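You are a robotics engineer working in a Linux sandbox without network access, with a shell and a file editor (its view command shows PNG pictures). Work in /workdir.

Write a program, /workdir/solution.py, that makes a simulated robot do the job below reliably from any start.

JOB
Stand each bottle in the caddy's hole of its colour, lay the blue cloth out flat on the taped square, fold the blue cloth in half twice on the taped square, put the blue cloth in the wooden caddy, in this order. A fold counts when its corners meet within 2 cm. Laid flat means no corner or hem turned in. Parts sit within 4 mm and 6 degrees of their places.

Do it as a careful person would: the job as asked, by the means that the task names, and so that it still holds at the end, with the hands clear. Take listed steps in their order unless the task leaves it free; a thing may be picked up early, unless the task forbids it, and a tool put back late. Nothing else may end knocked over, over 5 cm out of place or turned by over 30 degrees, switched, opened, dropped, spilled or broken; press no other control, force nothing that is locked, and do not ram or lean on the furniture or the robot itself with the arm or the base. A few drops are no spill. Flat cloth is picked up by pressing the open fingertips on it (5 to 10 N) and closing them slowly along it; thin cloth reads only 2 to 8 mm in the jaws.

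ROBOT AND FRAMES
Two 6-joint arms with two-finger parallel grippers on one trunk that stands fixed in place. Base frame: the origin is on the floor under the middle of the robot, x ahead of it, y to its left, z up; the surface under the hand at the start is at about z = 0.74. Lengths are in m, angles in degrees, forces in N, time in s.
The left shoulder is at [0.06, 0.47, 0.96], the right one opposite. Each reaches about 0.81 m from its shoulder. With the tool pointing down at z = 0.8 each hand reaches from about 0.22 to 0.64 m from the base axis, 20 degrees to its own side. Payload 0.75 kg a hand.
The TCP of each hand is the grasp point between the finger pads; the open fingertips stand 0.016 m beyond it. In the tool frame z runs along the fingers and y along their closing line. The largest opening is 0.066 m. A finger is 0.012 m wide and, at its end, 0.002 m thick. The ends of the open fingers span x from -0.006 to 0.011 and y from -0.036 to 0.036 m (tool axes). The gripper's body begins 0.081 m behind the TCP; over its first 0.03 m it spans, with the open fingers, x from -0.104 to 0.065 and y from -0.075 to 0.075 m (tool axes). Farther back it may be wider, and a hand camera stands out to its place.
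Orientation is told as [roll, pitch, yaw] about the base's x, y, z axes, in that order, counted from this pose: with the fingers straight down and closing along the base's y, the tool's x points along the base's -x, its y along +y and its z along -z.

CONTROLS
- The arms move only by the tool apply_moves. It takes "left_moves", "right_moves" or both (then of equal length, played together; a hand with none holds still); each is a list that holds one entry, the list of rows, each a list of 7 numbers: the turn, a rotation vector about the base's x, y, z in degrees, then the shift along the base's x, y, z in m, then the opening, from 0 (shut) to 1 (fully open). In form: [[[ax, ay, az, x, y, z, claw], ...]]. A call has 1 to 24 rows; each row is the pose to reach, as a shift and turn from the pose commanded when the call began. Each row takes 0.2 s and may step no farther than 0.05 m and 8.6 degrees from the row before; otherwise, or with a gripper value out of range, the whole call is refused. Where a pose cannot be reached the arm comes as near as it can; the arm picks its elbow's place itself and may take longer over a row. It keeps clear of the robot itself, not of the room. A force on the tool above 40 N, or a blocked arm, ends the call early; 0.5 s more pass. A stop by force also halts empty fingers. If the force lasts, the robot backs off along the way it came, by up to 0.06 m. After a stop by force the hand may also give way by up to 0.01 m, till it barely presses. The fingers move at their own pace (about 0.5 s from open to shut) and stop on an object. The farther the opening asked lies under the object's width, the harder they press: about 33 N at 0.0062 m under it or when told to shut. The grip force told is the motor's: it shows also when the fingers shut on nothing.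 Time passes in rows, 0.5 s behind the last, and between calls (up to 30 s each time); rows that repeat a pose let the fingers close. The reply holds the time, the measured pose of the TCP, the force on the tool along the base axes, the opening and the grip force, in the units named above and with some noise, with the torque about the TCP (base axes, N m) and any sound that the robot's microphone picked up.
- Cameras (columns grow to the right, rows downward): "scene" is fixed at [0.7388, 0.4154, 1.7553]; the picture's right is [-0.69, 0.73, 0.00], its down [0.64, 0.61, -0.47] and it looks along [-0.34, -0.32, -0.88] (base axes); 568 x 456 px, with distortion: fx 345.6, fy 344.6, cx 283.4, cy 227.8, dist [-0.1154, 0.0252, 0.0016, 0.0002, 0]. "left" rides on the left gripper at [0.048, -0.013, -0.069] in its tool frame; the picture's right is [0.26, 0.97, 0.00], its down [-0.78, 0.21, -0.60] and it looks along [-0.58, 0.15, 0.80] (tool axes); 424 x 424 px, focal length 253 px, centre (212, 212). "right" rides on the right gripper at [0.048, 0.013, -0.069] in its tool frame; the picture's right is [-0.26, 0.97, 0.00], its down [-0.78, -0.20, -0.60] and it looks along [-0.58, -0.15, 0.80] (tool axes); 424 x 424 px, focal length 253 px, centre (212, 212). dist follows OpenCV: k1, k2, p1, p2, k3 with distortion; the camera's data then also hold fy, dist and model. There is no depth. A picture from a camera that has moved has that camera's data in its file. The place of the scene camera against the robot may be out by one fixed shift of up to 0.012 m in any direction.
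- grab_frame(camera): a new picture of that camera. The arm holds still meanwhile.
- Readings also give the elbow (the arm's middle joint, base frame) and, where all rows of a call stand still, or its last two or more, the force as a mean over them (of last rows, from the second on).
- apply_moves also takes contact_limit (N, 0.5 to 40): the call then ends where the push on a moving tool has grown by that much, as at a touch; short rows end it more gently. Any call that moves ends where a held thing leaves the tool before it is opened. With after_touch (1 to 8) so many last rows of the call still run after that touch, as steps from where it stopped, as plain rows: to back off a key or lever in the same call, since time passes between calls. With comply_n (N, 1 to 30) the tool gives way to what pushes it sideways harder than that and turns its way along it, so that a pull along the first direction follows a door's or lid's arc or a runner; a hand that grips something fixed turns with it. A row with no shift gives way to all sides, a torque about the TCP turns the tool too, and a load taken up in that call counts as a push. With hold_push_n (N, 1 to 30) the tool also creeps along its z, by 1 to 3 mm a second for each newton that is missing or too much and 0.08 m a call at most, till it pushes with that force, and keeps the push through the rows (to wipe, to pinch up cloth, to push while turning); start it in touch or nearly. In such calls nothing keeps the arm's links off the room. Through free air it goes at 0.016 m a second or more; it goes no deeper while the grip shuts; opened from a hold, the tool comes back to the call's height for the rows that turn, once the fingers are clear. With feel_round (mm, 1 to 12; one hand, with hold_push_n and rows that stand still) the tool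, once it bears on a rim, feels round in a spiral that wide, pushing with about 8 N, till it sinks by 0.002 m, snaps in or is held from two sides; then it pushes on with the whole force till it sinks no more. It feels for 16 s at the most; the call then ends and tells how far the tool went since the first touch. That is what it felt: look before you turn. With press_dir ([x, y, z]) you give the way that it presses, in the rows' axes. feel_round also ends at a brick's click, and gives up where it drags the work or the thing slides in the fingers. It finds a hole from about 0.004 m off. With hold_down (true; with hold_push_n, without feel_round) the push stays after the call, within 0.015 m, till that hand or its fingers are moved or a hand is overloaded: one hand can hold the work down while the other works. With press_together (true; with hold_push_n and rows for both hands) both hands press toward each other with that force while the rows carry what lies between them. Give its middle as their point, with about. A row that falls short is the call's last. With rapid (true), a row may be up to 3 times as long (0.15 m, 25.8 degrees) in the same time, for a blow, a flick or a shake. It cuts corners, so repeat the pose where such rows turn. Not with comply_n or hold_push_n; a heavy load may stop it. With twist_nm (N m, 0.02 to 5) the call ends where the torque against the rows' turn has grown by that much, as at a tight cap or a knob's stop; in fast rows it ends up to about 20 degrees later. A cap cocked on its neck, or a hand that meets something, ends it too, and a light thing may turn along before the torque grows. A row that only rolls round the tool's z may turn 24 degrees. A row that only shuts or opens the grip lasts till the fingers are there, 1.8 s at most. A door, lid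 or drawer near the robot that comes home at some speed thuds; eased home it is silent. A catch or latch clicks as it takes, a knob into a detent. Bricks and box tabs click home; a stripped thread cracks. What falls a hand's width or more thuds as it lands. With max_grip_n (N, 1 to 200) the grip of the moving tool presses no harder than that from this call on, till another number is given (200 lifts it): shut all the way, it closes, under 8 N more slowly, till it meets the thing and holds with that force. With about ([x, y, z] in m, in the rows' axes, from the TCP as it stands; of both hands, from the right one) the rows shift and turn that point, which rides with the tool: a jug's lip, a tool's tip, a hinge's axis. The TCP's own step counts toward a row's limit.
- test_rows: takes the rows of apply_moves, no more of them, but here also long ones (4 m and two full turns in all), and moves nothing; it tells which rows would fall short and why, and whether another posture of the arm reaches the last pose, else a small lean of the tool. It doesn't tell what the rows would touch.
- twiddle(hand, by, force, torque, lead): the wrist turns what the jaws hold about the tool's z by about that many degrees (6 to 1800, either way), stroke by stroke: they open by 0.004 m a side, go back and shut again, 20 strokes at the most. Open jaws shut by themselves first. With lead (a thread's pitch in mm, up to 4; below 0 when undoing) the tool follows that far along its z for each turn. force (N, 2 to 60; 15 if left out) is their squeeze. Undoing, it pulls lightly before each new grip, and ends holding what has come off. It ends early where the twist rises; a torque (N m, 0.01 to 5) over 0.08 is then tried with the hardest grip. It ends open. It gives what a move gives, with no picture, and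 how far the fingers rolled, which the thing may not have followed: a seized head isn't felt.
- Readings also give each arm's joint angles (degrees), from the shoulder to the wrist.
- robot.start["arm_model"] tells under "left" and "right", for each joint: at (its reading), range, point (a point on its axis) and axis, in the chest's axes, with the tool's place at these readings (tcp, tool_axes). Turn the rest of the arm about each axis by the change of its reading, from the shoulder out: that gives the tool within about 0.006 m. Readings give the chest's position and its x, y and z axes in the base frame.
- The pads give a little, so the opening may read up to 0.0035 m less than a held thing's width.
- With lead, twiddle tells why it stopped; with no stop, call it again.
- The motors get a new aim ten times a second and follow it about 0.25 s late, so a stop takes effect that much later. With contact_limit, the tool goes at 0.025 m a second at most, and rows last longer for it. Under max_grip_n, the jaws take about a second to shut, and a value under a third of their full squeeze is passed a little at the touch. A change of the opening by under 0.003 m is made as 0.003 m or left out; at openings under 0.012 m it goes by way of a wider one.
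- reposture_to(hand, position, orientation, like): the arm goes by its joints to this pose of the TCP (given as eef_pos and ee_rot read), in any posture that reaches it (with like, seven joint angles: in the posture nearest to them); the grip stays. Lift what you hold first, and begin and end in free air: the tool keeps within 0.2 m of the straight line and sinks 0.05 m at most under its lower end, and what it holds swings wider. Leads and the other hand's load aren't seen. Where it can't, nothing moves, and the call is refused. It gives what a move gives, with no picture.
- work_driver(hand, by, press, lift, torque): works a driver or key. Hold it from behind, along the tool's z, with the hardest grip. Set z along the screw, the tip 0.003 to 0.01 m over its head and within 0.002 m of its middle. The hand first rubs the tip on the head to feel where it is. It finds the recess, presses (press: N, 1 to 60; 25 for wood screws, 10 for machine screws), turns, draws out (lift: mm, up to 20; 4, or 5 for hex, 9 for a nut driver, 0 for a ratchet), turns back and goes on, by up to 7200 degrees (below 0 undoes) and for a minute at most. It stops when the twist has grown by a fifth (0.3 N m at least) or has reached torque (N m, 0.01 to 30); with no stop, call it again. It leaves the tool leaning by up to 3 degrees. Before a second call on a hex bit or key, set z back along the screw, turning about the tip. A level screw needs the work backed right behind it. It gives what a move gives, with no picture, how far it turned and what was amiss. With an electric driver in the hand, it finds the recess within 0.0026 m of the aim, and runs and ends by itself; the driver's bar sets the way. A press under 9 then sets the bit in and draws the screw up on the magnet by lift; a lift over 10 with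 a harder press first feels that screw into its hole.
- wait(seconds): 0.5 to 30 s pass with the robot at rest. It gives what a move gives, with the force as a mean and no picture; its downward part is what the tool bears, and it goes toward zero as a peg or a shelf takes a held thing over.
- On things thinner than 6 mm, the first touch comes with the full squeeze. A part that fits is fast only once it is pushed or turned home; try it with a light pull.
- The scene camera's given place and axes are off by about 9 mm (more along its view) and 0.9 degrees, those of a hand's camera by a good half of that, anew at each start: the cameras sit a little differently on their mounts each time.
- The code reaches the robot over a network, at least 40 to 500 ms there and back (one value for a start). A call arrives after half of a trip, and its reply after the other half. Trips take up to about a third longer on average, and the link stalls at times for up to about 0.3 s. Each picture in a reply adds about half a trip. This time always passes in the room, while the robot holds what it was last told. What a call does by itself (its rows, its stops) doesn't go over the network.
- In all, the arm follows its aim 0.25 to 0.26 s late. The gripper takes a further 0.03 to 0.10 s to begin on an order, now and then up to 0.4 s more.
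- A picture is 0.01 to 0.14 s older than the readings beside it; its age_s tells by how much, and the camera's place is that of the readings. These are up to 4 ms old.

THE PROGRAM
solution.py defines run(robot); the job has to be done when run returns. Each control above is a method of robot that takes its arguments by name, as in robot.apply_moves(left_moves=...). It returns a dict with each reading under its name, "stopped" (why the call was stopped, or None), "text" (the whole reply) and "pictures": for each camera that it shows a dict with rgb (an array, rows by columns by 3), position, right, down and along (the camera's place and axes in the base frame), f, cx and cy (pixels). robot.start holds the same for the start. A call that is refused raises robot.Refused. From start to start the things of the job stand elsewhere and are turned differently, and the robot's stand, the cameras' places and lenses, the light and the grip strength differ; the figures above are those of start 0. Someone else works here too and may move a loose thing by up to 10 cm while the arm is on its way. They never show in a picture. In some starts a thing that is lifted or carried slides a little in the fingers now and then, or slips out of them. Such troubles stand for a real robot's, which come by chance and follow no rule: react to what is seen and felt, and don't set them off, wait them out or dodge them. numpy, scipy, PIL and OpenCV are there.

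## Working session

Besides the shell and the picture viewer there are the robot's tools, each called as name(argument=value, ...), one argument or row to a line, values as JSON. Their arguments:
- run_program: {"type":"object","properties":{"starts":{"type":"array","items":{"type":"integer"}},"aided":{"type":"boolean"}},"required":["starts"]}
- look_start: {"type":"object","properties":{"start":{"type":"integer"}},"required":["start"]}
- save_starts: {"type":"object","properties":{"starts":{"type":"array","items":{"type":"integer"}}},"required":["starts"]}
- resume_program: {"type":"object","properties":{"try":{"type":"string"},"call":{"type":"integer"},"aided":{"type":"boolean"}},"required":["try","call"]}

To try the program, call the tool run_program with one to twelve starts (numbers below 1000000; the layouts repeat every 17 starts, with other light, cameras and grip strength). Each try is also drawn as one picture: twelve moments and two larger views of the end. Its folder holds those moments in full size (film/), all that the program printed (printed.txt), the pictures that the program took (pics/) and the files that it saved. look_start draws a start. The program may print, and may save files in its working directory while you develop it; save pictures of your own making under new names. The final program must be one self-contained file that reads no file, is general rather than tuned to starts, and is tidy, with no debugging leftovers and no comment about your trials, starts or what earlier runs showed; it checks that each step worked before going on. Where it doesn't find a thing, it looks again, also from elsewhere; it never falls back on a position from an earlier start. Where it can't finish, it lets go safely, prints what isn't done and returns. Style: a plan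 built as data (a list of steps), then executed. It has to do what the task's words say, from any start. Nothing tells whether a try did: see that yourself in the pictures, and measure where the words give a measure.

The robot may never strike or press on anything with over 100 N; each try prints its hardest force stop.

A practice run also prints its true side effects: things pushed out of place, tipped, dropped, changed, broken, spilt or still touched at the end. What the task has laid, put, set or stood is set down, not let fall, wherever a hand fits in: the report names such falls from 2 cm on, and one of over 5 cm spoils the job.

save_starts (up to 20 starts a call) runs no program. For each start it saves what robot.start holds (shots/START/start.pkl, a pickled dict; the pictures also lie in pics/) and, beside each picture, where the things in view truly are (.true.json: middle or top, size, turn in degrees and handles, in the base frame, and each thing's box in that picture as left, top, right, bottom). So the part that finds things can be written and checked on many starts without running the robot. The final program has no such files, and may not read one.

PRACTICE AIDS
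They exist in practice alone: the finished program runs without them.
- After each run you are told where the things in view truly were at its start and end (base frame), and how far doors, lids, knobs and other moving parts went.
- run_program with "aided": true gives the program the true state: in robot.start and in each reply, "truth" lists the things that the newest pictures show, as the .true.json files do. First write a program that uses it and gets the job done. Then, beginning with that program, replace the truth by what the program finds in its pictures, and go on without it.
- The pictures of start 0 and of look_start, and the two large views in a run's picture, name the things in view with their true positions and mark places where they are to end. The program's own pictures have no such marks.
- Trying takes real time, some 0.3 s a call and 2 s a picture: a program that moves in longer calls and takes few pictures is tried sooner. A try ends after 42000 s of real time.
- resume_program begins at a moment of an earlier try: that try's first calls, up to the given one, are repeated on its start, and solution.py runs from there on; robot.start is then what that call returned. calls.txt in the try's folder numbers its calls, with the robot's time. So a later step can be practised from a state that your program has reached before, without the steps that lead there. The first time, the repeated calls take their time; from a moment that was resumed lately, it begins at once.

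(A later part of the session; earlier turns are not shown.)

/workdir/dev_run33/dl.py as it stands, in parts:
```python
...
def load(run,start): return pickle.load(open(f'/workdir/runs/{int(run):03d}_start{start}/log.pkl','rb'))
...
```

```bash
cd /workdir/dev; for r in 02{0,1,2,3,4,5}_start12 027_start32; do echo == $r; cut -c1-200 ../runs/$r/out.txt | head -14; done; cat r10.py | head -50
```

```text
== 020_start12
[0 t=274.9] JOB 06:05:39 rig, bottles, cloth = resumed(robot, "008_start12", 176) ; fold2u(cloth, steps=1, lay=False)
[4 t=277.4] SURVEY open 0.52 [[-107, -102, 1], [132, 34, 1], [129, 36, 3], [-101, -103, 8]] area 0.48 [[127, 280], -58, [9, 7, 10, 5]]
[4 t=277.4]    halved [[-141, 56], [134, 65], [132, 62], [-136, 60]]
[4 t=277.4]    ridge left [-0.031  0.043] -58 32 reach False low 0.023
[4 t=277.4]    ridge right [ 0.01  -0.023] -58 -28 reach True low 0.029
[4 t=277.4]    clearance 0.03866402847951261
[8 t=284.7]       settle {'left': [1.9, 0.5, 2.5]}
[9 t=286.0]       settle {'left': [1.4, 0.2, 1.0]}
[11 t=288.6] press {'left': 7.0} {'left': ([-2.1, 4.0, 10.5], np.float64(0.0025))}
[12 t=292.2]    shut left off [ 1.2 -1.3] slid [-0.4 -1.3] F [-2.2  4.1 10.5] 0.004
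[14 t=293.4]    hold left op 4.0 corners at [140, 137, 131, 135]
[15 t=293.4]    first [[-134, 13], [126, 9], [122, 6], [-129, 17]]
[16 t=295.4]       settle {'right': [-0.0, 0.1, 0.2]}
[18 t=296.6] down right p [ 0.0101 -0.0218  0.7481] miss mm [0.4 1.1 3.1] deg 0.3 F [-2.6 -2.   3.8] op 0.04
== 021_start12
[0 t=274.9] JOB 06:12:35 rig, bottles, cloth = resumed(robot, "008_start12", 176) ; fold2s(cloth)
[4 t=277.3] SURVEY open 0.52 [[-107, -102, 1], [132, 34, 1], [129, 36, 3], [-101, -103, 8]] area 0.48 [[127, 280], -58, [9, 8, 10, 5]]
[4 t=277.3]    halved [[-141, 56], [134, 65], [133, 62], [-136, 60]]
[4 t=277.3]    ridge left [-0.039  0.056] -58 30 reach False low 0.024
[4 t=277.3]    ridge right [ 0.005 -0.016] -58 -22 reach True low 0.032
[4 t=277.3]    clearance 0.03091822370147672
[8 t=284.8]       settle {'left': [0.5, 0.8, 1.6], 'right': [-0.1, 0.8, 1.5]}
[10 t=286.8] press {'left': 7.0, 'right': 7.0} {'left': ([-2.7, 4.3, 10.4], np.float64(0.0026)), 'right': ([-2.2, -2.3, 11.3], np.float64(0.0036))}
[11 t=295.2]    shut left off [ 1.5 -1.5] slid [-0.2 -1.9] F [ 1.4 -0.8 10.5] 0.0019
[11 t=295.2]    shut right off [-0.2  1.3] slid [-0.7  0.5] F [ 7.3  5.7 12.9] 0.0037
[13 t=296.3]    hold left op 1.9 corners at [160, 160, 154, 157]
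[14 t=296.3]    hold right op 3.4 corners at [124, 120, 115, 120]
[14 t=296.3]    second [[-125, 61], [111, 71], [107, 66], [-121, 61]]
[16 t=300.7]    hang [[137, -68, 19], [139, -64, 23], [155, -68, 34], [129, -75, 41]] [6, 23, 24, 20, 23, 28]
== 022_start12
[0 t=304.8] JOB 06:28:46 rig, bottles, cloth = resumed(robot, "008_start12", 176) ; holding(rig); shift_both(cloth, [-0.03,0], 0.004); shift_both(cloth, [-0.03,0]); shift_both(cloth, [0,0.04]); shift_
[3 t=307.2]    drag [[16, -70, 1], [20, -69, 1], [15, -66, 4], [-11, -44, 8]] [4, 5, 38, 7, 40, 34]
[3 t=307.2] drag left p [-0.0951  0.0479  0.7488] miss mm [-4.7  3.2 -9.5] deg 1.2 F [ 4.9 -8.5 -5.5] op 0.0019
[3 t=307.2] drag right p [-0.0952 -0.0415  0.7478] miss mm [-4.8  0.9 -7.8] deg 0.6 F [ 4.2  9.8 -2.9] op 0.0034
[5 t=308.6]    drag [[-14, -68, 1], [-9, -67, 1], [-15, -64, 4], [-40, -42, 8]] [5, 5, 37, 7, 40, 34]
[5 t=308.6] drag left p [-0.1246  0.0475  0.7501] miss mm [-4.2  2.8 -8.2] deg 0.7 F [  4.6 -10.4  -5.1] op 0.0019
[5 t=308.6] drag right p [-0.1261 -0.0403  0.7488] miss mm [-5.7  2.1 -6.8] deg 7.5 F [ 5.4 11.8 -1.2] op 0.0034
[7 t=310.0]    drag [[-16, -33, 1], [-12, -31, 1], [-18, -28, 4], [-43, -8, 8]] [4, 6, 37, 7, 39, 32]
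[7 t=310.0] drag left p [-0.1247  0.0847  0.7508] miss mm [-4.3 -0.  -7.5] deg 0.8 F [  2.7 -10.   -4.8] op 0.0019
[7 t=310.0] drag right p [-0.1264 -0.0025  0.7488] miss mm [-5.9 -0.  -6.9] deg 3.2 F [-1.4 -2.9  4.2] op 0.0034
[8 t=311.5]     ["left hand out of reach, approached as far as the arm can: row 3 (row 3: the arm would meet the robot's body; short by 0.009 m and 0.0 degrees)"]
[9 t=311.5]    drag [[-34, 1, 1], [-30, 2, 1], [-35, 6, 4], [-60, 26, 8]] [4, 6, 37, 7, 39, 32]
[9 t=311.5] drag left p [-0.1395  0.1202  0.7503] miss mm [ 0.9 -4.5 -8. ] deg 1.1 F [ 2.4 -7.4 -4.7] op 0.0019
[9 t=311.5] drag right p [-0.1438  0.0348  0.7474] miss mm [-3.4 -2.7 -8.3] deg 3.4 F [-2.1 -7.3  3.7] op 0.0034
== 023_start12
[0 t=244.9] JOB 06:31:21 rig, bottles, cloth = resumed(robot, "008_start12", 176) ; rig.move(leg(left=resting("left"))) ; C3=np.array([0.104,-0.147]) ; closeup(cloth,"right",C3,90); closeup(cloth,"rig
[9 t=258.6]       settle {'right': [-2.5, 1.4, 2.3]}
[10 t=259.9]       settle {'right': [3.6, -1.0, -1.6]}
[11 t=261.3]       settle {'right': [-2.2, -0.0, -3.3]}
[14 t=265.2] press {'right': 7} {'right': ([-6.0, -3.4, 12.7], np.float64(0.0019))}
[15 t=265.2]    pressed [[-150, -126, 1], [-117, 149, 4], [133, 114, 1], [105, -148, 0]]
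[17 t=266.5]    dabbed [[-150, -126, 1], [-117, 149, 4], [133, 114, 1], [101, -147, 8]]
[30 t=286.9] real seconds 97
== 024_start12
[0 t=244.9] JOB 06:36:02 rig, bottles, cloth = resumed(robot, "008_start12", 176) ; rig.move(leg(left=to(at([-0.1,0.12],0.14),tool(-90,16)),right=resting("right"))) ; import re ; for y,lean in ((0.118
[2 t=248.1] 0.118 0 0.03 (-0.193, True)
[2 t=248.1] 0.118 0 0.07 (-0.219, True)
[2 t=248.1] 0.118 0 0.14 every row is in reach
[2 t=248.1] 0.118 0 0.22 every row is in reach
[2 t=248.1] 0.118 15 0.03 (-0.197, True)
[2 t=248.1] 0.118 15 0.07 (-0.229, True)
[2 t=248.1] 0.118 15 0.14 every row is in reach
[2 t=248.1] 0.118 15 0.22 every row is in reach
[2 t=248.1] 0.118 30 0.03 (-0.2, True)
[2 t=248.1] 0.118 30 0.07 (-0.24, True)
[2 t=248.1] 0.118 30 0.14 every row is in reach
[2 t=248.1] 0.118 30 0.22 every row is in reach
[2 t=248.1] 0.045 0 0.03 (-0.183, True)
== 025_start12
[0 t=244.9] JOB 06:37:43 rig, bottles, cloth = resumed(robot, "008_start12", 176) ; fold1e(cloth); fold2w(cloth); cloth.outline(); say(spread_of())
[4 t=247.3] SURVEY open 1.0 [[-150, -126, 1], [-117, 149, 4], [133, 114, 1], [104, -147, 8]] area 0.97 [[256, 274], -6, [3, 7, 11, 5]]
[4 t=247.3]    ridge left [0.006 0.114] -96 16 reach True low 0.034
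[4 t=247.3]    ridge right [-0.02  -0.119] 84 16 reach True low 0.034
[8 t=251.9]       settle {'left': [-1.8, 1.7, -3.3], 'right': [-0.3, 0.3, -1.9]}
[9 t=253.2]       settle {'left': [1.9, -2.6, 2.5], 'right': [-0.4, 0.1, -2.4]}
[10 t=254.6]       settle {'left': [0.3, 0.7, 0.3], 'right': [-0.1, -0.2, -2.4]}
[12 t=256.6] press {'left': 7.0, 'right': 7.0} {'left': ([-6.8, 6.1, 12.2], np.float64(0.0013)), 'right': ([-1.1, -0.6, 12.8], np.float64(0.0025))}
[13 t=261.0]    shut left off [-0.2 -0.5] slid [ 0.5 -0.7] F [-2.   1.4 11.2] 0.0022
[13 t=261.0]    shut right off [0.7 0.2] slid [1.3 0. ] F [-2.8 -1.2 11.2] 0.0022
[15 t=262.2]    hold left op 1.9 corners at [274, 94, 117, 273]
[16 t=262.2]    hold right op 2.2 corners at [113, 273, 273, 107]
[18 t=266.9]    hang [[-251, -154, 31], [-257, 105, 46], [-240, 113, 31], [-246, -156, 26]] [260, 267, 7, 24, 262, 269]
[18 t=266.9] hang left p [-0.2406  0.0926  0.8822] miss mm [ 2.4 -0.9  6.2] deg 0.8 F [ 1.5 -2.6  3.1] op 0.0019
== 027_start32
[0 t=436.8] JOB 08:55:55 rig, bottles, cloth = resumed(robot, "026_start32", 293) ; closure_test(rig, cloth, [ ;  [([32,26,19,13,7,0,0,0], {})], ;  [([32,26,19,13], {}), ([0,0], {})], ;  [([0,0], {})]
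[4 t=439.2] SURVEY open 0.99 [[-111, -164, 1], [-131, 111, 1], [112, 138, 1], [142, -130, 1]] area 0.96 [[254, 276], 5, [5, 12, 7, 9]]
[6 t=442.2]    edge shift left [-0.001]
[7 t=442.2]    edge shift right [-0.003]
[8 t=444.3]       settle {'left': [-1.6, -0.2, 0.3], 'right': [-0.0, 1.0, 0.7]}
[9 t=445.7]       settle {'left': [2.8, -0.3, 1.6], 'right': [0.1, 1.3, 0.5]}
[10 t=447.1]       settle {'left': [-2.6, 1.2, -3.5], 'right': [0.2, 1.5, 0.4]}
[13 t=450.5] press {'left': 7.0, 'right': 7.0} {'left': ([0.3, -2.7, 12.3], np.float64(0.0009)), 'right': ([-3.5, -1.4, 9.0], np.float64(0.003))}
[13 t=450.5]     [([32, 26, 19, 13, 7, 0, 0, 0], {})] t 450.5 ['39.5/0', '39.2/0']
[14 t=458.9]     after t 458.9 ['3.6/5', '2.3/33']
[15 t=460.0]     wait t 460.0 ['3.6/6', '2.3/33']
[16 t=461.1]     wait t 461.1 ['3.6/5', '2.3/33']
[19 t=463.8]     [([32, 26, 19, 13], {}), ([0, 0], {})] t 463.8 ['38.1/0', '38.5/0']
[20 t=466.4]     after t 466.4 ['12.2/0', '12.8/0']
def grip_state(rig, tag):
    r = SPY.last
    say("   ", tag, "t", r["t"], [f"{r[h + '_opening'] * 1000:.1f}/{r[h + '_grip_force']:.0f}" for h in HANDS])

def ridge_pair(cloth, leans=(16, 16)):
    outline = cloth.outline()
    near_right, far_right, far_left, near_left = outline.box
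    left, right = (near_left + far_left) / 2, (near_right + far_right) / 2
    across = unit(left - right)
    return (RidgePinch(cloth.arms["left"], left, across, heading(-across), leans[0], 1),
            RidgePinch(cloth.arms["right"], right, -across, heading(across), leans[1], 1))

def closure_test(rig, cloth, schemes):
    pinches = ridge_pair(cloth)
    cloth.approach(*pinches)
    hands = HANDS
    def at_height(height):
        return {p.hand: to(at(p.place, 0.001 + height), p.R, p.opening / JAW) for p in pinches}
    rig.move(leg(0.03, **at_height(0.02)), leg(0.01, **at_height(0.007)))
    rig.settle(hands, 0.0015)
    rig.move(leg(**at_height(0.0)), free=False)
    push = rig.press(hands, 7.0)
    for scheme in schemes:
        grip_state(rig, str(scheme))
        for widths, options in scheme:
            with suppress(Stopped):
                rig.move(*(leg(**{h: to(claw=w / 66, press=push[h]) for h in hands}) for w in widths), free=False, **options)
            grip_state(rig, "after")
        for _ in range(2):
            SPY.wait(seconds=0.5); grip_state(rig, "wait")
        [rig.look(h, "shut") for h in hands]
        with suppress(Stopped):
            rig.move(leg(rows=5, **{p.hand: to(claw=p.opening / JAW, press=push[p.hand]) for p in pinches}), leg(**{h: to(press=push[h]) for h in hands}), free=False)
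```

```bash
cd /workdir/dev; grep -n "^class \|^def \|    def " m1_core.py | sed -n 14,80p; sed -n '/^class Rig/,$p' m1_core.py
```

```text
104:def swing_and_yaw(R):
110:def hand_shape(p, R, opening=JAW):
122:class View:
125:    def __init__(self, picture):
137:    def grey(self):
145:    def project(self, points):
157:    def rays(self, pixels):
163:    def hit(self, pixels, height=0.0):
168:    def sample(self, image, points):
173:def read_pixels(image, pixels):
180:def edge_offsets(profiles, offsets):
189:def fit_line(points):
196:def crossing(a, b):
201:def find_fingertips(view, side, expected):
228:def tape_likeness(view):
234:def band_score(middle, one_side, other_side):
242:def square_sides(step):
252:def search_square(view):
271:def tape_edges(view, features, reach):
291:def register(view, shift_doubt, turn_doubt):
299:    def misfit(x, rows, scale):
321:class Calibration:
330:    def __init__(self):
335:    def stand(self):
340:    def state(self):
343:    def take(self, misfit, weight):
358:class Arm:
361:    def __init__(self, name, start, calibration):
384:    def errors(self):
388:    def shoulder(self):
392:    def forward(self, q):
404:    def inverse(self, p, R, q):
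417:    def true_tcp(self, q):
422:    def pose(self, q=None):
427:    def solve(self, p, R, q=None):
438:    def overreach(self, p, R):
441:    def eased(self, p, R):
445:        def excess(angle):
452:    def facing(self, p):
455:    def yaw_of(self, p, R):
459:    def reaches(self, p, R):
467:    def read(self, reply):
475:    def resume(self):
481:    def order(self, p, R, push):
489:    def learn_offset(self):
495:    def camera(self):
499:    def tips_in_picture(self, view, points=TIP_CORNERS):
504:def between(a, b, shares, turn=None):
512:def to(p=None, R=None, claw=None, press=0.0):
517:def leg(step=0.042, rows=1, **goals):
522:def resting(hand):
526:class Rig:
529:    def __init__(self, robot):
535:    def route(self, legs):
552:    def commands(self, paths):
564:    def move(self, *legs, free=True, **options):
568:    def follow(self, paths, free, **options):
593:    def come_anew(self, **goals):
601:    def settle(self, hands, tolerance=0.002, upright=0.003):
611:    def press(self, forces):
623:    def rest(self):
629:    def is_resting(self):
632:    def look(self, camera):
651:    def find_square(self, camera):
662:    def get_bearings(self):
677:    def has_bearings(self):
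680:    def calibrate_mount(self, arm, view):
class Rig:
    """The robot with both its arms and its cameras."""

    def __init__(self, robot):
        self.robot = robot
        self.calibration = Calibration()
        self.arms = {hand: Arm(hand, robot.start, self.calibration) for hand in HANDS}
        self.square_found, self.moves, self.time = False, 0, 0.0

    def route(self, legs):
        hands = [hand for hand in HANDS if any(hand in goals for goals, _, _ in legs)]
        now = {h: (*self.arms[h].aim, self.arms[h].claw, self.arms[h].push) for h in hands}
        paths = {h: [] for h in hands}
        for goals, step, rows in legs:
            ends = {h: tuple(old if new is None else new for old, new in zip(now[h], goals.get(h, now[h])))
                    for h in hands}
            turns = {h: self.arms[h].yaw_of(*ends[h][:2]) - self.arms[h].yaw_of(*now[h][:2]) for h in hands}
            for h in hands:
                angle = max(abs(turns[h]), turn_between(ends[h][1], now[h][1]))
                rows = max(rows, dist(ends[h][0], now[h][0]) / step, angle / 7.4)
            rows = int(np.ceil(rows))
            for h in hands:
                paths[h] += between(now[h], ends[h], np.arange(1, rows + 1) / rows, turns[h])
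            now = ends
        return paths

    def commands(self, paths):
        """Rows {hand: (p, R, claw, 0)} of commanded poses, none farther apart than a row may step."""
        rows = [{h: (*self.arms[h].told, self.arms[h].claw, 0) for h in paths}]
        for waypoints in zip(*paths.values()):
            last = rows[-1]
            row = {h: (*self.arms[h].order(p, R, push), claw, 0) for h, (p, R, claw, push) in zip(paths, waypoints)}
            parts = max(max(dist(row[h][0], last[h][0]) / 0.0495, turn_between(row[h][1], last[h][1]) / 8.55) for h in row)
            parts = max(1, int(np.ceil(parts)))
            pieces = {h: between(last[h], row[h], np.arange(1, parts + 1) / parts) for h in row}
            rows += [{h: pieces[h][k] for h in row} for k in range(parts)]
        return rows[1:]

    def move(self, *legs, free=True, **options):
        """Plays the legs. free: the hands end in free air."""
        self.follow(self.route(legs), free, **options)

    def follow(self, paths, free, **options):
        rows = self.commands(paths)
        self.moves += 1
        for first in range(0, len(rows), 24):
            part = rows[first:first + 24]
            moves = {}
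            for hand in paths:
                p0, R0 = self.arms[hand].told
                moves[hand + "_moves"] = [[[*np.degrees(log_rot(R @ R0.T)).tolist(), *(p - p0).tolist(),
                                            float(np.clip(claw, 0, 1))] for p, R, claw, _ in (row[hand] for row in part)]]
            reply = self.robot.apply_moves(**moves, **options)
            self.time = reply["t"]
            for arm in self.arms.values():
                arm.read(reply)
            for hand in paths:
                p, R, self.arms[hand].claw, _ = part[-1][hand]
                self.arms[hand].told = (p, R)
            if reply["stopped"] or "out of reach" in reply["text"]:
                for hand in paths:
                    self.arms[hand].resume()
                raise Stopped(reply["stopped"] or "a pose is out of reach")
        for hand in paths:
            if free and not self.arms[hand].push.any():
                self.arms[hand].learn_offset()

    def come_anew(self, **goals):
        """Comes down on the goals from a little above, so that the joints' friction acts as it did before."""
        aside = {}
        for hand, (p, R, _, _) in goals.items():
            arm = self.arms[hand]
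            aside[hand] = to(*arm.pose(arm.solve(p + 0.009 * UP, arm.eased(p, R), arm.wanted)[0] + SLACK))
        self.move(leg(rows=2, **aside), leg(rows=2, **goals))

    def settle(self, hands, tolerance=0.002, upright=0.003):
        """Works off what the hands still miss their aim by."""
        for _ in range(3):
            misses = {h: self.arms[h].pose()[0] - self.arms[h].aim[0] for h in hands}
            say("      settle", {h: np.round(m * 1000, 1).tolist() for h, m in misses.items()})  #dev
            off = [h for h, miss in misses.items() if np.hypot(*miss[:2]) > tolerance or abs(miss[2]) > upright]
            if not off:
                return
            self.come_anew(**{h: to(*self.arms[h].aim) for h in off})

    def press(self, forces):
        """Presses the fingertips down from just over the table; gives for each hand the push to ask for."""
        asked = dict(forces)
        for _ in range(4):
            self.move(leg(rows=2, **{h: to(press=asked[h]) for h in forces}), leg(**{h: to(press=asked[h]) for h in forces}))
            lacking = {h: force + FRICTION_FORCE - self.arms[h].force[2] for h, force in forces.items()}
            say("press", asked, {h: (self.arms[h].force.tolist(), round(self.arms[h].pose()[0][2] - TABLE, 4)) for h in forces})  #dev
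            if all(-5 < lack < 2 for lack in lacking.values()):
                break
            asked = {h: float(np.clip(asked[h] + 0.8 * lacking[h], 1, force + 11)) for h, force in forces.items()}
        return asked

    def rest(self):
        """Lifts both hands and takes them aside."""
        if self.square_found:
            self.move(leg(**{h: to(at(arm.aim[0], max(0.2, arm.aim[0][2] - TABLE))) for h, arm in self.arms.items()}),
                      leg(**{hand: resting(hand) for hand in HANDS}))

    def is_resting(self):
        return all(dist(arm.pose()[0], resting(hand)[0]) < 0.05 for hand, arm in self.arms.items())

    def look(self, camera):
        """A new picture, its camera's pose corrected as well as is known."""
        view = View(self.robot.grab_frame(camera=camera)["pictures"][camera])
        if camera == "scene":
            origin, axes = self.calibration.stand()
            view.p, view.R = origin + axes @ view.p, axes @ view.R
            if self.square_found:
                register(view, 0.03, 0.04)
            return view
        arm = self.arms[camera]
        if not arm.mount_known and arm.opening > JAW - 0.001:
            self.calibrate_mount(arm, view)
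        view.clear = self.clear_of_fingers(arm, view)
        view.p, view.R = arm.camera()
        if self.square_found:
            arm.calibrations += self.calibrate_arm(arm, view)
        view.tool = arm.pose()  #dev
        return view

    def find_square(self, camera):
        """Looks for the taped square, from whose middle all positions are told from then on."""
        found = search_square(self.look(camera))
        if found:
            centre, yaw = found
            self.calibration.rough_stand = np.array([-centre @ along(yaw), -centre @ along(yaw + 90), -np.radians(yaw)])
            self.square_found = True
            for arm in self.arms.values():
                arm.aim = arm.pose(arm.wanted)
        return self.square_found

    def get_bearings(self):
        """Finds the taped square and calibrates both arms on it."""
        for hand in HANDS:
            self.look(hand)
        if not self.square_found and not any(self.find_square(camera) for camera in ("scene", *HANDS)):
            self.move(leg(**{hand: to([0.3, SIDE[hand] * 0.25, TABLE + 0.35], tool(-SIDE[hand] * 70), 1.0) for hand in HANDS}))
            raise Trouble("the taped square is not to be seen")
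        for place, height, yaw, lean in (((-0.08, 0.21), 0.35, -90, 10), ((0.0, 0.2), 0.24, -90, 0), ((-0.12, 0.16), 0.25, -20, 0)):
            self.move(leg(**{h: to(at(np.array(place) * [1, SIDE[h]], height), tool(SIDE[h] * yaw, lean), 1.0) for h in HANDS}),
                      leg(left=to(), right=to()))
            for hand in HANDS:
                self.look(hand)
        say("calibrated", [(a.calibrations, a.mount_known) for a in self.arms.values()], self.calibration.stand()[0])  #dev
        self.move(leg(left=resting("left")))

    def has_bearings(self):
        return all(arm.calibrations > 0 for arm in self.arms.values())

    def calibrate_mount(self, arm, view):
        """The open fingertips in the picture tell how the camera sits on the hand."""
        tips = find_fingertips(view, arm.side, arm.tips_in_picture(view))
        if tips is None:
            return
        fit, before = self.calibration, self.calibration.state()
        fit.take(lambda: (arm.tips_in_picture(view) - tips).ravel(), np.eye(8))
        arm.mount_known = np.abs(arm.tips_in_picture(view) - tips).max() < 2.5
        if not arm.mount_known:
            fit.errors, fit.evidence, fit.information = before

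    def calibrate_arm(self, arm, view):
        """The tape in the picture tells where the hand truly is; gives whether it showed well enough."""
        doubt = np.diag(np.linalg.inv(self.calibration.information))[arm.share]
        information = register(view, *((0.02, 0.08) if doubt[3:5].sum() > np.radians(1.5) ** 2 else (0.004, 0.012)))
        if information is None:
            return False
        scatter = np.diag(np.repeat([0.0007, 0.002], 3) ** 2)

        def misfit():
            p, R = arm.camera()
            return np.r_[p - view.p, log_rot(R @ view.R.T)]

        self.calibration.take(misfit, information @ np.linalg.inv(np.eye(6) + scatter @ information))
        trust = np.linalg.inv(scatter)
        change = np.linalg.solve(information + trust, trust @ misfit())
        view.p, view.R = view.p + change[:3], exp_rot(change[3:]) @ view.R
        return True

    @staticmethod
    def clear_of_fingers(arm, view):
        """One where the hand's own fingers do not hide the view."""
        clear = np.ones(view.rgb.shape[:2], np.float32)
        for sign in (-1, 1):
            inner = arm.opening / 2 - 0.001
            section = [(0.011, 0.003, 0.017), (-0.003, 0.003, 0.017), (0.021, 0.022, -0.024), (-0.016, 0.02, -0.06)]
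            points = np.array([[x, sign * (inner + y), z] for x, thick, z in section for y in (0, thick)]
                              + [[0.024, sign * (inner + 0.05), -0.03], [-0.016, sign * (inner + 0.05), -0.06]])
            hull = cv2.convexHull(np.round(arm.tips_in_picture(view, points)).astype(np.int32))
            cv2.fillConvexPoly(clear, hull, 0)
        return clear
```

```bash
cd /workdir/dev; sed -n 300,328p m5_cloth.py; sed -n '/^def tool/,/^def /p;/^def to(/,/^class /p' m1_core.py | head -90; cat e15.py | head -30; ./o.sh 034_start69 | cut -c1-200 | tail -42
```

```text
            if not heap.found:
                raise Trouble("the cloth is not where it was")
            pinch = self.middle_pinch(heap, whim)
        if self.misses or self.bottles.caddy.in_tray(pinch.place):
            pinch.force = FIRM_PRESS
        say("FETCH", pinch.hand, pinch.place)  #dev
        self.move(leg(**{pinch.hand: to(at(pinch.place, HOVER), pinch.R, 1.0)}))
        self.take(pinch)
        self.heap_on_square(pinch.hand)

    # Opening it up.

    def trail(self, hand):
        """Lets the cloth hang from one hand and draws it out across the square; the other hand then looks."""
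        other, side = OTHER[hand], SIDE[hand]
        start, end = np.array([-0.18, -0.14 * side]), np.array([0.11, 0.17 * side])
        way = unit(end - start)
        R = tool(heading(-way))
        self.move(leg(**{hand: to(at((self.arms[hand].aim[0][:2] + start) / 2, 0.25)), other: resting(other)}),
                  leg(**{hand: to(at(start, HANG), R)}), leg(rows=3, **{hand: to()}),
                  leg(0.035, **{hand: to(at(end - 0.11 * way, 0.04))}), leg(0.03, **{hand: to(at(end, 0.02))}))
        self.check_holds([hand])
        self.move(leg(**{other: overlooking(other)}), leg(**{other: to()}))
        outline = Outline([self.rig.look(other)])
        SPY.log[-1]["tag"] = "trail"  #dev
        return outline

    def tip_pinches(self, hand, vertex):
        """The pinches for a ridge that runs toward a pointed place, each with how little it is liked."""
def tool(yaw=0.0, lean=0.0, roll=0.0):
    """Fingers down and closing across the heading yaw, their tips swung forward by lean."""
    return Rotation.from_euler("xyz", [roll, -lean, yaw], degrees=True).as_matrix() @ POINTING_DOWN


def swing_from(a, b):
def to(p=None, R=None, claw=None, press=0.0):
    """A goal for one hand; what is left out stays as it is. press: its push on the table, in N."""
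    return None if p is None else np.asarray(p, float), R, claw, -press * UP


def leg(step=0.042, rows=1, **goals):
    """A straight stretch for the named hands, in at least that many rows of at most that step."""
    return goals, step, rows


def resting(hand):
    return to([-0.12, SIDE[hand] * 0.42, TABLE + 0.32], tool(-SIDE[hand] * 45), 1.0)


class Rig:
import json
def probe(cloth, order, rng, out):
    rig, arm = cloth.rig, cloth.arms["left"]
    C = lambda: SPY.cloth()[order]          # LT, LB, RB, RT
    c = C()
    a = unit((c[0] + c[1] - c[2] - c[3])[:2]); way = along(heading(a) - 90)
    for _ in range(50):
        k = dict(s=rng.choice([-1, 1]) * rng.uniform(0.03, 0.072), width=rng.uniform(0.039, 0.066), inset=rng.uniform(0.014, 0.034), lean=int(rng.choice([0, 15, 30])),
                 force=float(rng.choice([3, 7, 12, 18])), rows=int(rng.choice([1, 3, 6, 12])), roll=float(rng.choice([-1, 0, 0, 1])), sweep=int(rng.choice([-1, 0, 0, 0, 1])), deep=bool(rng.random() < 0.25))
        share = 0.5 + k["s"] / dist(c[0], c[3])
        top, bottom = (c[3] + share * (c[0] - c[3]))[:2], (c[2] + share * (c[1] - c[2]))[:2]
        edge = top + max(0.0, (bottom - top) @ way) * way
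        p = RidgePinch(arm, edge, -way, (k["inset"], k["width"]), heading(way), k["lean"], 2)
        p.R = tilted(p.R, heading(a), k["roll"])
        if arm.reaches(at(p.place), p.R) and p.shape[p.shape[:, 2] < TABLE + 0.11, 0].min() > -0.243:
            break
    else:
        raise Trouble("no probe")
    def goal(height=0.0, stroke=0.0, push=0.0):
        return dict(left=to(at(p.place - k["sweep"] * stroke / 2 * a, LAYER + height), p.R, (p.opening - stroke) / JAW, push))
    def note(tag):
        rig.look("left", tag)
        k[tag] = dict(n=SPY.n, C=np.round(C() * 1000, 1).tolist(), p=np.round(arm.pose()[0] * 1000, 2).tolist(), R=np.round(arm.pose()[1], 4).tolist(), op=arm.opening, grip=arm.grip, F=arm.force.tolist(), T=list(SPY.last["left_torque"]))
    rig.move(leg(0.03, **goal(0.02)), leg(0.01, **goal(0.007)))
    rig.settle(["left"], 0.003)
    rig.move(leg(**goal()), leg(rows=2, **goal(push=k["force"])), leg(rows=2, **goal(push=k["force"])), free=False)
    note("p0")
    stroke = 0.018
    cloth.move(leg(rows=k["rows"], **goal(0, stroke, k["force"])), leg(rows=2, **goal(0, stroke, k["force"])), free=False, max_grip_n=200)
    note("p1")
[180] edge shift left [0.025]
[180] MISHAP  the cloth's edge is not where it was
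[184] SURVEY open 0.47 [[-43,66,5],[122,239,16],[0,52,5],[195,-10,1]] area 0.45 [[213,254],23,[100,23,11,71]]
[184] OPEN UP left [-0.041 0.067] 1.8
[187] vertex shift left [-1.1 -0.1]
[195] shut left lean -8 op 2.6 grip 16.4 off [-0.3 1.2 1.7] slid [-0. -0.2] F 9.1 11.4
[201] hold left op 2.2 grip 15.4 corners at [33,171,93,214]
[201] TRAIL 0.228 (([-0.072, 0.031]),0.228,75,6.2)
[203] vertex shift right [-0.3 3. ]
[208] STOPPED stopped in row 5 (right hand): the held thing left the tool; 
[210] reshut [0.0058]
[211] reshut [0.0054]
[212] shut right lean 32 op 4.5 grip 26.6 off [1.8 2.9 4.8] slid [-0.2 -1.1] F 13.8 7.9
[213] set [[134,185,12],[-20,53,9],[70,82,14],[-56,67,1]] [203,121,224,95,39,128] tilt [[-2.0,0.0]]
[218] MISHAP  the trailing cloth shows no tip to take
[220] set [[-56,69,5],[87,-59,10],[20,-38,15],[73,-101,3]] [192,132,213,70,45,83] tilt [[2.0,1.0]]
[224] SURVEY open 0.24 [[-57,70,5],[86,-57,13],[20,-37,16],[65,-105,3]] area 0.21 [[97,234],53,[19,13,13,68]]
[224] OPEN UP right [ 0.08 -0.121] 4.2
[227] vertex shift right [0.6 1.1]
[235] shut right lean 8 op 3.2 grip 16.5 off [1.1 0.3 3. ] slid [ 1.5 -1.6] F 11.7 12.3
[240] hold right op 2.9 grip 16.3 corners at [206,196,109,32]
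[240] TRAIL 0.223 (([-0.042,-0.002]),0.226,119,5.3)
[242] vertex shift left [3.8 2. ]
[247] shut left lean 32 op 1.9 grip 16.3 off [ 1.6 -2. 3.7] slid [-2.9 -5. ] F 12.8 11.6
[248] set [[-39,-23,21],[-1,-8,4],[79,-68,1],[102,-198,22]] [44,128,225,100,217,134] tilt [[-0.0,1.0]]
[253] hold left op 1.9 grip 15.7 corners at [26,201,223,219]
[253] TRAIL 0.259 (([-0.109, 0.06 ]),0.244,118,3.7)
[255] vertex shift right [-0.7 -1.4]
[264] shut right lean -16 op 0.0 grip 21.7 off [1.7 1.3 5.7] slid [-1.7 1.7] F 10.0 11.8
[265] MISHAP  the fingers have not caught the cloth
[267] set [[86,110,23],[25,-68,6],[-103,44,1],[-94,28,9]] [189,201,198,170,153,20] tilt [[1.0,-1.0]]
[268] STOPPED stopped in row 9 (left hand): the force on the tool passed its limit at 40 N  (hand on the other arm); 
[269] STOPPED stopped in row 5 (left hand): the force on the tool passed its limit at 40 N  (hand on the other arm); 
[271] ['left hand out of reach,approached as far as the arm can: row 1 (row 1: the arm would meet the other arm; short by 0.018 m and 1.0 degrees)','stops so far: 2,the hardest at 40 N']
[271] MISHAP  a pose is out of reach
[272] STOPPED stopped in row 3 (left hand): the force on the tool passed its limit at 40 N  (hand on the other arm); 
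[274] STOPPED stopped in row 4 (left hand): the force on the tool passed its limit at 40 N  (hand on the other arm); 
[274] MISHAP  stopped in row 4 (left hand): the force on the tool passed its limit at 40 N  (hand on the other arm); 
[276] STOPPED stopped in row 3 (left hand): the force on the tool passed its limit at 40 N ; 
[276] MISHAP  stopped in row 3 (left hand): the force on the tool passed its limit at 40 N ; 
[280] SURVEY open 0.42 [[119,128,12],[25,-69,6],[-103,44,1],[-94,28,9]] area 0.38 [[200,232],-26,[20,19,4,133]]
[280] real seconds 4388
```

```bash
cd /workdir/dev; sed -n '/^def hand_shape/,/^class View/p;/^class Arm/,/^def between/p' m1_core.py; sed -n 30,80p e15.py; python3 - <<'EOF'
import pickle,numpy as np
np.set_printoptions(precision=3,suppress=True)
D=pickle.load(open('/workdir/runs/034_start69/calls.pkl','rb'))['calls']
for i in range(262,278):
    n,k,r=D[i]
    if 'left_eef_pos' in r: print(i+1,n,{a:len(b[0]) for a,b in k.items() if 'moves' in a},r['left_eef_pos'],r['left_ee_rot'],r['right_eef_pos'],r['right_ee_rot'],r['left_opening'],r['left_force'])
EOF
```

```text
def hand_shape(p, R, opening=JAW):
    """Points on the fingers, the camera, the body and the wrist of a hand."""
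    fingers = [(x * (0.0085 + 0.15 * h), y * (opening / 2 + thick), h) for h in np.arange(0, 0.09, 0.02)
               for x in (-1, 1) for y in (-1, 1) for thick in (0, 0.003 + 0.5 * h)]
    camera = product((0.03, 0.05, 0.07), (-0.03, 0, 0.03), (0.068,))
    body = product(np.linspace(-0.108, 0.061, 7), np.linspace(-0.075, 0.075, 7), (0.097, 0.127))
    wrist = product((-0.05, 0, 0.05), (-0.05, 0, 0.05), (0.16, 0.19, 0.22, 0.25))
    return p + (np.array([*fingers, *camera, *body, *wrist]) * [1, 1, -1]) @ R.T


# ---------------------------------------------------------------- cameras

class View:
class Arm:
    """One arm: its kinematics and what it was last told."""

    def __init__(self, name, start, calibration):
        self.name, self.side, self.calibration = name, SIDE[name], calibration
        self.share = slice(0, 15) if name == "left" else slice(15, 30)
        model = start["arm_model"][name]
        origin, axes = np.array(start["chest position"]), np.array(start["chest axes"])
        self.zero = np.array(model["at"])[JOINTS]
        self.limits = np.array(model["range"], float)[JOINTS].T
        self.limits[0, 2] = LEAST_BEND
        self.pivots = origin + np.array(model["point"])[JOINTS] @ axes
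        self.axes = unit(np.array(model["axis"])[JOINTS] @ axes)
        self.home = (origin + np.array(model["tcp"]) @ axes,
                     Rotation.from_matrix((np.array(model["tool_axes"]) @ axes).T).as_matrix())
        self.wrist = -TIP - UP * ((self.home[0] - self.pivots[4]) @ self.home[1][:, 2])
        self.mount_known, self.calibrations = False, 0
        self.q = self.zero.copy()
        self.read(start)
        view = View(start["pictures"][name])
        p, R = self.forward(self.q)[:2]
        self.mount = ((view.p - p) @ R, R.T @ view.R)
        self.claw = min(1.0, self.opening / JAW)
        self.resume()

    @property
    def errors(self):
        return self.calibration.errors[self.share]

    @property
    def shoulder(self):
        origin, axes = self.calibration.stand()
        return origin + axes @ (self.pivots[1] + self.errors[6:9])

    def forward(self, q):
        """The TCP's place, axes and Jacobian as the motors tell them."""
        turns = exp_rot(self.axes * np.radians(q - self.zero)[:, None])
        R, shift, pivots, axes = np.eye(3), np.zeros(3), [], []
        for turn, pivot, axis in zip(turns, self.pivots, self.axes):
            pivots.append(R @ pivot + shift)
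            axes.append(R @ axis)
            R = R @ turn
            shift = pivots[-1] - R @ pivot
        p = R @ self.home[0] + shift
        return p, R @ self.home[1], np.vstack([np.cross(axes, p - np.array(pivots)).T, np.array(axes).T])

    def inverse(self, p, R, q):
        """Joint angles near q for that TCP pose, and by how much they miss it."""
        weight = np.array([1, 1, 1, 0.2, 0.2, 0.2])
        for _ in range(40):
            p_now, R_now, jacobian = self.forward(q)
            miss = np.r_[p - p_now, log_rot(R @ R_now.T)] * weight
            if np.linalg.norm(miss) < 1e-4:
                break
            jacobian = jacobian * weight[:, None]
            step = np.degrees(np.linalg.solve(jacobian.T @ jacobian + 2e-5 * np.eye(6), jacobian.T @ miss))
            q = np.clip(q + step * min(1.0, 15 / np.abs(step).max()), *self.limits)
        return q, float(np.linalg.norm(miss))

    def true_tcp(self, q):
        p, R = self.forward(q + np.degrees(self.errors[:6]))[:2]
        origin, axes = self.calibration.stand()
        return origin + axes @ (p + self.errors[6:9]), axes @ R

    def pose(self, q=None):
        """Where the fingertips truly are."""
        p, R = self.true_tcp(self.q if q is None else q)
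        return p + R @ TIP, R

    def solve(self, p, R, q=None):
        """The motor readings (near q) that bring the fingertips to that pose, and by how much they miss it."""
        facing, offsets = self.facing(p), np.degrees(self.errors[:6])
        usual = np.array([-self.side * facing, 30, 75, 0, 70, self.side * wrap(swing_and_yaw(R)[1] - facing)])
        origin, axes = self.calibration.stand()
        goal = (p - R @ TIP - origin) @ axes - self.errors[6:9], axes.T @ R
        best = self.inverse(*goal, usual if q is None else q + offsets)
        if q is not None and best[1] > 0.003:
            best = min(best, self.inverse(*goal, usual), key=lambda found: found[1])
        return best[0] - offsets, best[1]

    def overreach(self, p, R):
        return dist(p + R @ self.wrist, self.shoulder) - SPAN

    def eased(self, p, R):
        """The axes R, tilted outward just as far as the arm's length needs."""
        across = np.r_[along(self.facing(p) - 90), 0]

        def excess(angle):
            return self.overreach(p, exp_rot(across * angle) @ R)

        if excess(0.0) <= 0:
            return R
        return exp_rot(across * (brentq(excess, 0.0, 1.0, xtol=1e-4) if excess(1.0) < 0 else 1.0)) @ R

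    def facing(self, p):
        return heading(np.asarray(p)[:2] - self.shoulder[:2])

    def yaw_of(self, p, R):
        """The hand's heading, counted so that it never passes the wrist's end."""
        return self.facing(p) + wrap(swing_and_yaw(R)[1] - self.facing(p))

    def reaches(self, p, R):
        """Whether the pose is reached clear of the joints' ends and of the stretched postures."""
        if self.overreach(p, R) > -0.004:
            return False
        q, miss = self.solve(p, R)
        margin = np.array([5, 4, 4, 5, 4, 10])
        return miss < 0.001 and q[4] > 12 and (q > self.limits[0] + margin).all() and (q < self.limits[1] - margin).all()

    def read(self, reply):
        turn = Rotation.from_euler("xyz", reply[self.name + "_ee_rot"], degrees=True).as_matrix()
        rounded = np.array(reply[self.name + "_joint angles"])[JOINTS]
        q, miss = self.inverse(np.array(reply[self.name + "_eef_pos"]), turn @ POINTING_DOWN, rounded)
        self.q = q if np.abs(q - rounded).max() < 1.0 else rounded
        self.opening, self.grip = reply[self.name + "_opening"], reply[self.name + "_grip_force"]
        self.force = np.array(reply[self.name + "_force"])

    def resume(self):
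        """Takes the present posture as the one that was asked for."""
        self.wanted, self.drag, self.push = self.q.copy(), np.zeros(6), np.zeros(3)
        self.told = self.forward(self.q + SAG)[:2]
        self.aim = self.pose()

    def order(self, p, R, push):
        """The TCP pose to command for a fingertip pose, allowing for sag, friction and a push."""
        q = self.solve(p, self.eased(p, R), self.wanted)[0]
        self.drag = np.clip(self.drag + (q - self.wanted) / 0.08, -1, 1)
        self.wanted, self.aim, self.push = q, (p, R), push
        give = self.forward(q)[2][:3].T @ push / STIFFNESS
        return self.forward(np.clip(q + SAG + FRICTION * self.drag + give, *(self.limits + [[0.5], [-0.5]])))[:2]

    def learn_offset(self):
        """In free air, what the arm is off by shows where its command truly lies."""
        found = self.wanted + 0.9 * (self.q - self.wanted)
        (p, R), (p_wanted, R_wanted) = self.forward(found)[:2], self.forward(self.wanted)[:2]
        self.told, self.wanted = (self.told[0] + p - p_wanted, R @ R_wanted.T @ self.told[1]), found

    def camera(self):
        p, R = self.true_tcp(self.q)
        return p + R @ (self.mount[0] + self.errors[9:12]), R @ exp_rot(self.errors[12:]) @ self.mount[1]

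    def tips_in_picture(self, view, points=TIP_CORNERS):
        local = (points * [1, self.side, 1] - self.mount[0] - self.errors[9:12]) @ exp_rot(self.errors[12:]) @ self.mount[1]
        return local[:, :2] / local[:, 2:] * view.focal + view.centre


def between(a, b, shares, turn=None):
    note("p1")
    if k["deep"]:
        cloth.move(leg(rows=k["rows"], **goal(0, 2 * stroke - 0.004, k["force"])), leg(rows=2, **goal(0, 2 * stroke - 0.004, k["force"])), free=False)
        note("p2")
    cloth.move(leg(rows=k["rows"] * (1 + k["deep"]), **goal(push=k["force"])), leg(rows=2, **goal(push=k["force"])), leg(0.015, **goal(0.025)), free=False)
    note("p3")
    k["a"] = a.tolist()
    print(json.dumps(k, default=float), file=out, flush=True)
    c = C()
    return max(dist(c[0, :2], c[1, :2]), dist(c[2, :2], c[3, :2]))

@harness
def run(robot):
    t0 = time.time()
    TUNE.update(pics=False, loose=0.012, hem_forces=[7.0, 10.0], force=[7.0, 13.0], ridge=[0, 0, 1], bite=[0.034, 0.044])
    rig, mishaps = Rig(robot), (Trouble, robot.Refused)
    plan, rng, out = make_plan(rig), np.random.default_rng(START), open("probes.jsonl", "w")
    bottles, cloth = plan[1].is_done.__self__, plan[2].is_done.__self__
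    limit = 4300
    in_time = lambda: time.time() - t0 < limit
    execute(plan[:1], mishaps, in_time)
    bottles.all_stand()
    rig.rest()
    if execute(plan[2:4], mishaps, lambda: time.time() - t0 < limit - 600):
        return
    A = np.array([e for e in SPY.log if e["n"] <= SPY.fold_at][-1]["truth"]["blue cloth"].get("own_corners", 0)) - SPY.origin
    near, far = np.argsort(A[:, 0])[:2], np.argsort(A[:, 0])[2:]
    near, far = near[np.argsort(-A[near, 1])], far[np.argsort(-A[far, 1])]
    order = [near[0], far[0], far[1], near[1]]
    rig.move(leg(right=resting("right")), leg(left=to(at([-0.09, 0], 0.1), tool(-22, 15))))
    for i in range(3 if os.environ.get("V") else 30):
        try:
            drift = probe(cloth, order, rng, out)
        except mishaps as mishap:
            say("MISHAP probe", mishap); drift = 0
            with suppress(*mishaps):
                rig.move(leg(0.015, left=to(at(rig.arms["left"].aim[0], 0.04))))
        say("PROBE", i, round(drift * 1000))
        if drift > 0.035 or not in_time():
            break
    SPY.save()
    TUNE.update(pics=True, loose=0.03)
    cloth.misses = 0
    execute([plan[4]._replace(tries=1, builds_on_last=False), plan[5]._replace(tries=1, builds_on_last=False)], mishaps, lambda: time.time() - t0 < limit + 500)
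263 apply_moves {'right_moves': 5} [0.5412, 0.1612, 0.7842] [0.7, 0.8, -131.5] [0.3564, 0.0341, 0.7662] [0.4, 19.3, -59.7] 0.0019 [-3.2, 2.1, 1.6]
264 apply_moves {'right_moves': 3} [0.541, 0.1611, 0.784] [0.6, 0.8, -131.5] [0.3566, 0.0344, 0.7661] [0.4, 19.3, -60.0] 0.0019 [-3.4, 2.4, 1.1]
265 apply_moves {'right_moves': 9} [0.5409, 0.1612, 0.7837] [0.6, 0.8, -131.5] [0.3514, 0.0296, 0.7802] [-1.4, 18.4, -59.8] 0.0019 [-2.3, 1.5, 0.5]
266 apply_moves {'right_moves': 6} [0.541, 0.1614, 0.7833] [0.6, 0.8, -131.5] [0.3535, 0.0313, 0.8898] [-0.9, 18.6, -59.2] 0.0019 [-3.9, 1.5, 1.6]
267 apply_moves {'left_moves': 4} [0.5099, 0.0753, 0.7718] [3.2, 1.9, -131.5] [0.3535, 0.0311, 0.8913] [-0.9, 18.6, -59.1] 0.0019 [-10.9, 9.3, 2.6]
268 apply_moves {'left_moves': 9} [0.505, 0.0806, 0.8307] [2.0, 2.5, -130.4] [0.3513, 0.0346, 0.9036] [0.4, 19.1, -58.1] 0.0301 [-9.9, 8.7, -1.0]
269 apply_moves {'left_moves': 5, 'right_moves': 5} [0.4973, 0.0888, 0.8319] [-0.2, 2.7, -129.5] [0.3471, 0.0367, 0.9059] [0.7, 19.8, -57.3] 0.0659 [-1.6, 1.4, 0.4]
270 apply_moves {'left_moves': 5, 'right_moves': 5} [0.4926, 0.0937, 0.8495] [-1.5, 3.0, -128.6] [0.3433, 0.0401, 0.9081] [1.4, 19.9, -55.7] 0.0659 [12.8, -11.5, -14.8]
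271 apply_moves {'left_moves': 24, 'right_moves': 24} [0.4927, 0.0935, 0.8544] [-1.5, 3.0, -128.3] [0.3434, 0.0348, 0.91] [2.3, 19.7, -52.6] 0.0659 [24.4, -23.9, -11.3]
272 apply_moves {'left_moves': 4, 'right_moves': 4} [0.4932, 0.0938, 0.8548] [-1.5, 3.0, -128.2] [0.3432, 0.0344, 0.9103] [2.4, 19.7, -52.4] 0.0659 [-8.4, 7.0, -1.6]
273 apply_moves {'left_moves': 4, 'right_moves': 4} [0.4891, 0.0992, 0.8566] [-2.8, 3.5, -127.7] [0.3405, 0.0359, 0.911] [2.6, 19.7, -51.6] 0.0659 [24.7, -21.4, -8.1]
274 apply_moves {'left_moves': 23, 'right_moves': 23} [0.4823, 0.1028, 0.8653] [-4.9, 2.6, -125.2] [0.3441, 0.0189, 0.9279] [6.5, 18.4, -41.9] 0.0659 [-5.8, 5.2, -3.2]
275 apply_moves {'left_moves': 4, 'right_moves': 4} [0.4813, 0.1052, 0.8805] [-5.0, 3.1, -125.0] [0.3436, 0.0215, 0.9288] [6.6, 18.5, -41.9] 0.0659 [5.4, -3.4, -7.8]
276 apply_moves {'left_moves': 21, 'right_moves': 21} [0.4707, 0.1117, 0.8659] [-7.8, 2.8, -122.6] [0.3419, 0.0035, 0.9301] [7.9, 16.9, -34.1] 0.0659 [-6.0, 4.7, -2.6]
277 apply_moves {'left_moves': 3, 'right_moves': 3} [0.4727, 0.1118, 0.8899] [-7.7, 3.1, -122.3] [0.3409, 0.0067, 0.9297] [8.1, 17.1, -34.1] 0.0659 [-1.0, 2.3, -8.6]
278 apply_moves {'left_moves': 20, 'right_moves': 20} [0.3529, 0.2029, 1.1175] [2.9, -9.4, -88.1] [0.3504, -0.2063, 1.106] [0.5, -12.6, 89.9] 0.0659 [6.6, -7.0, 3.7]
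```

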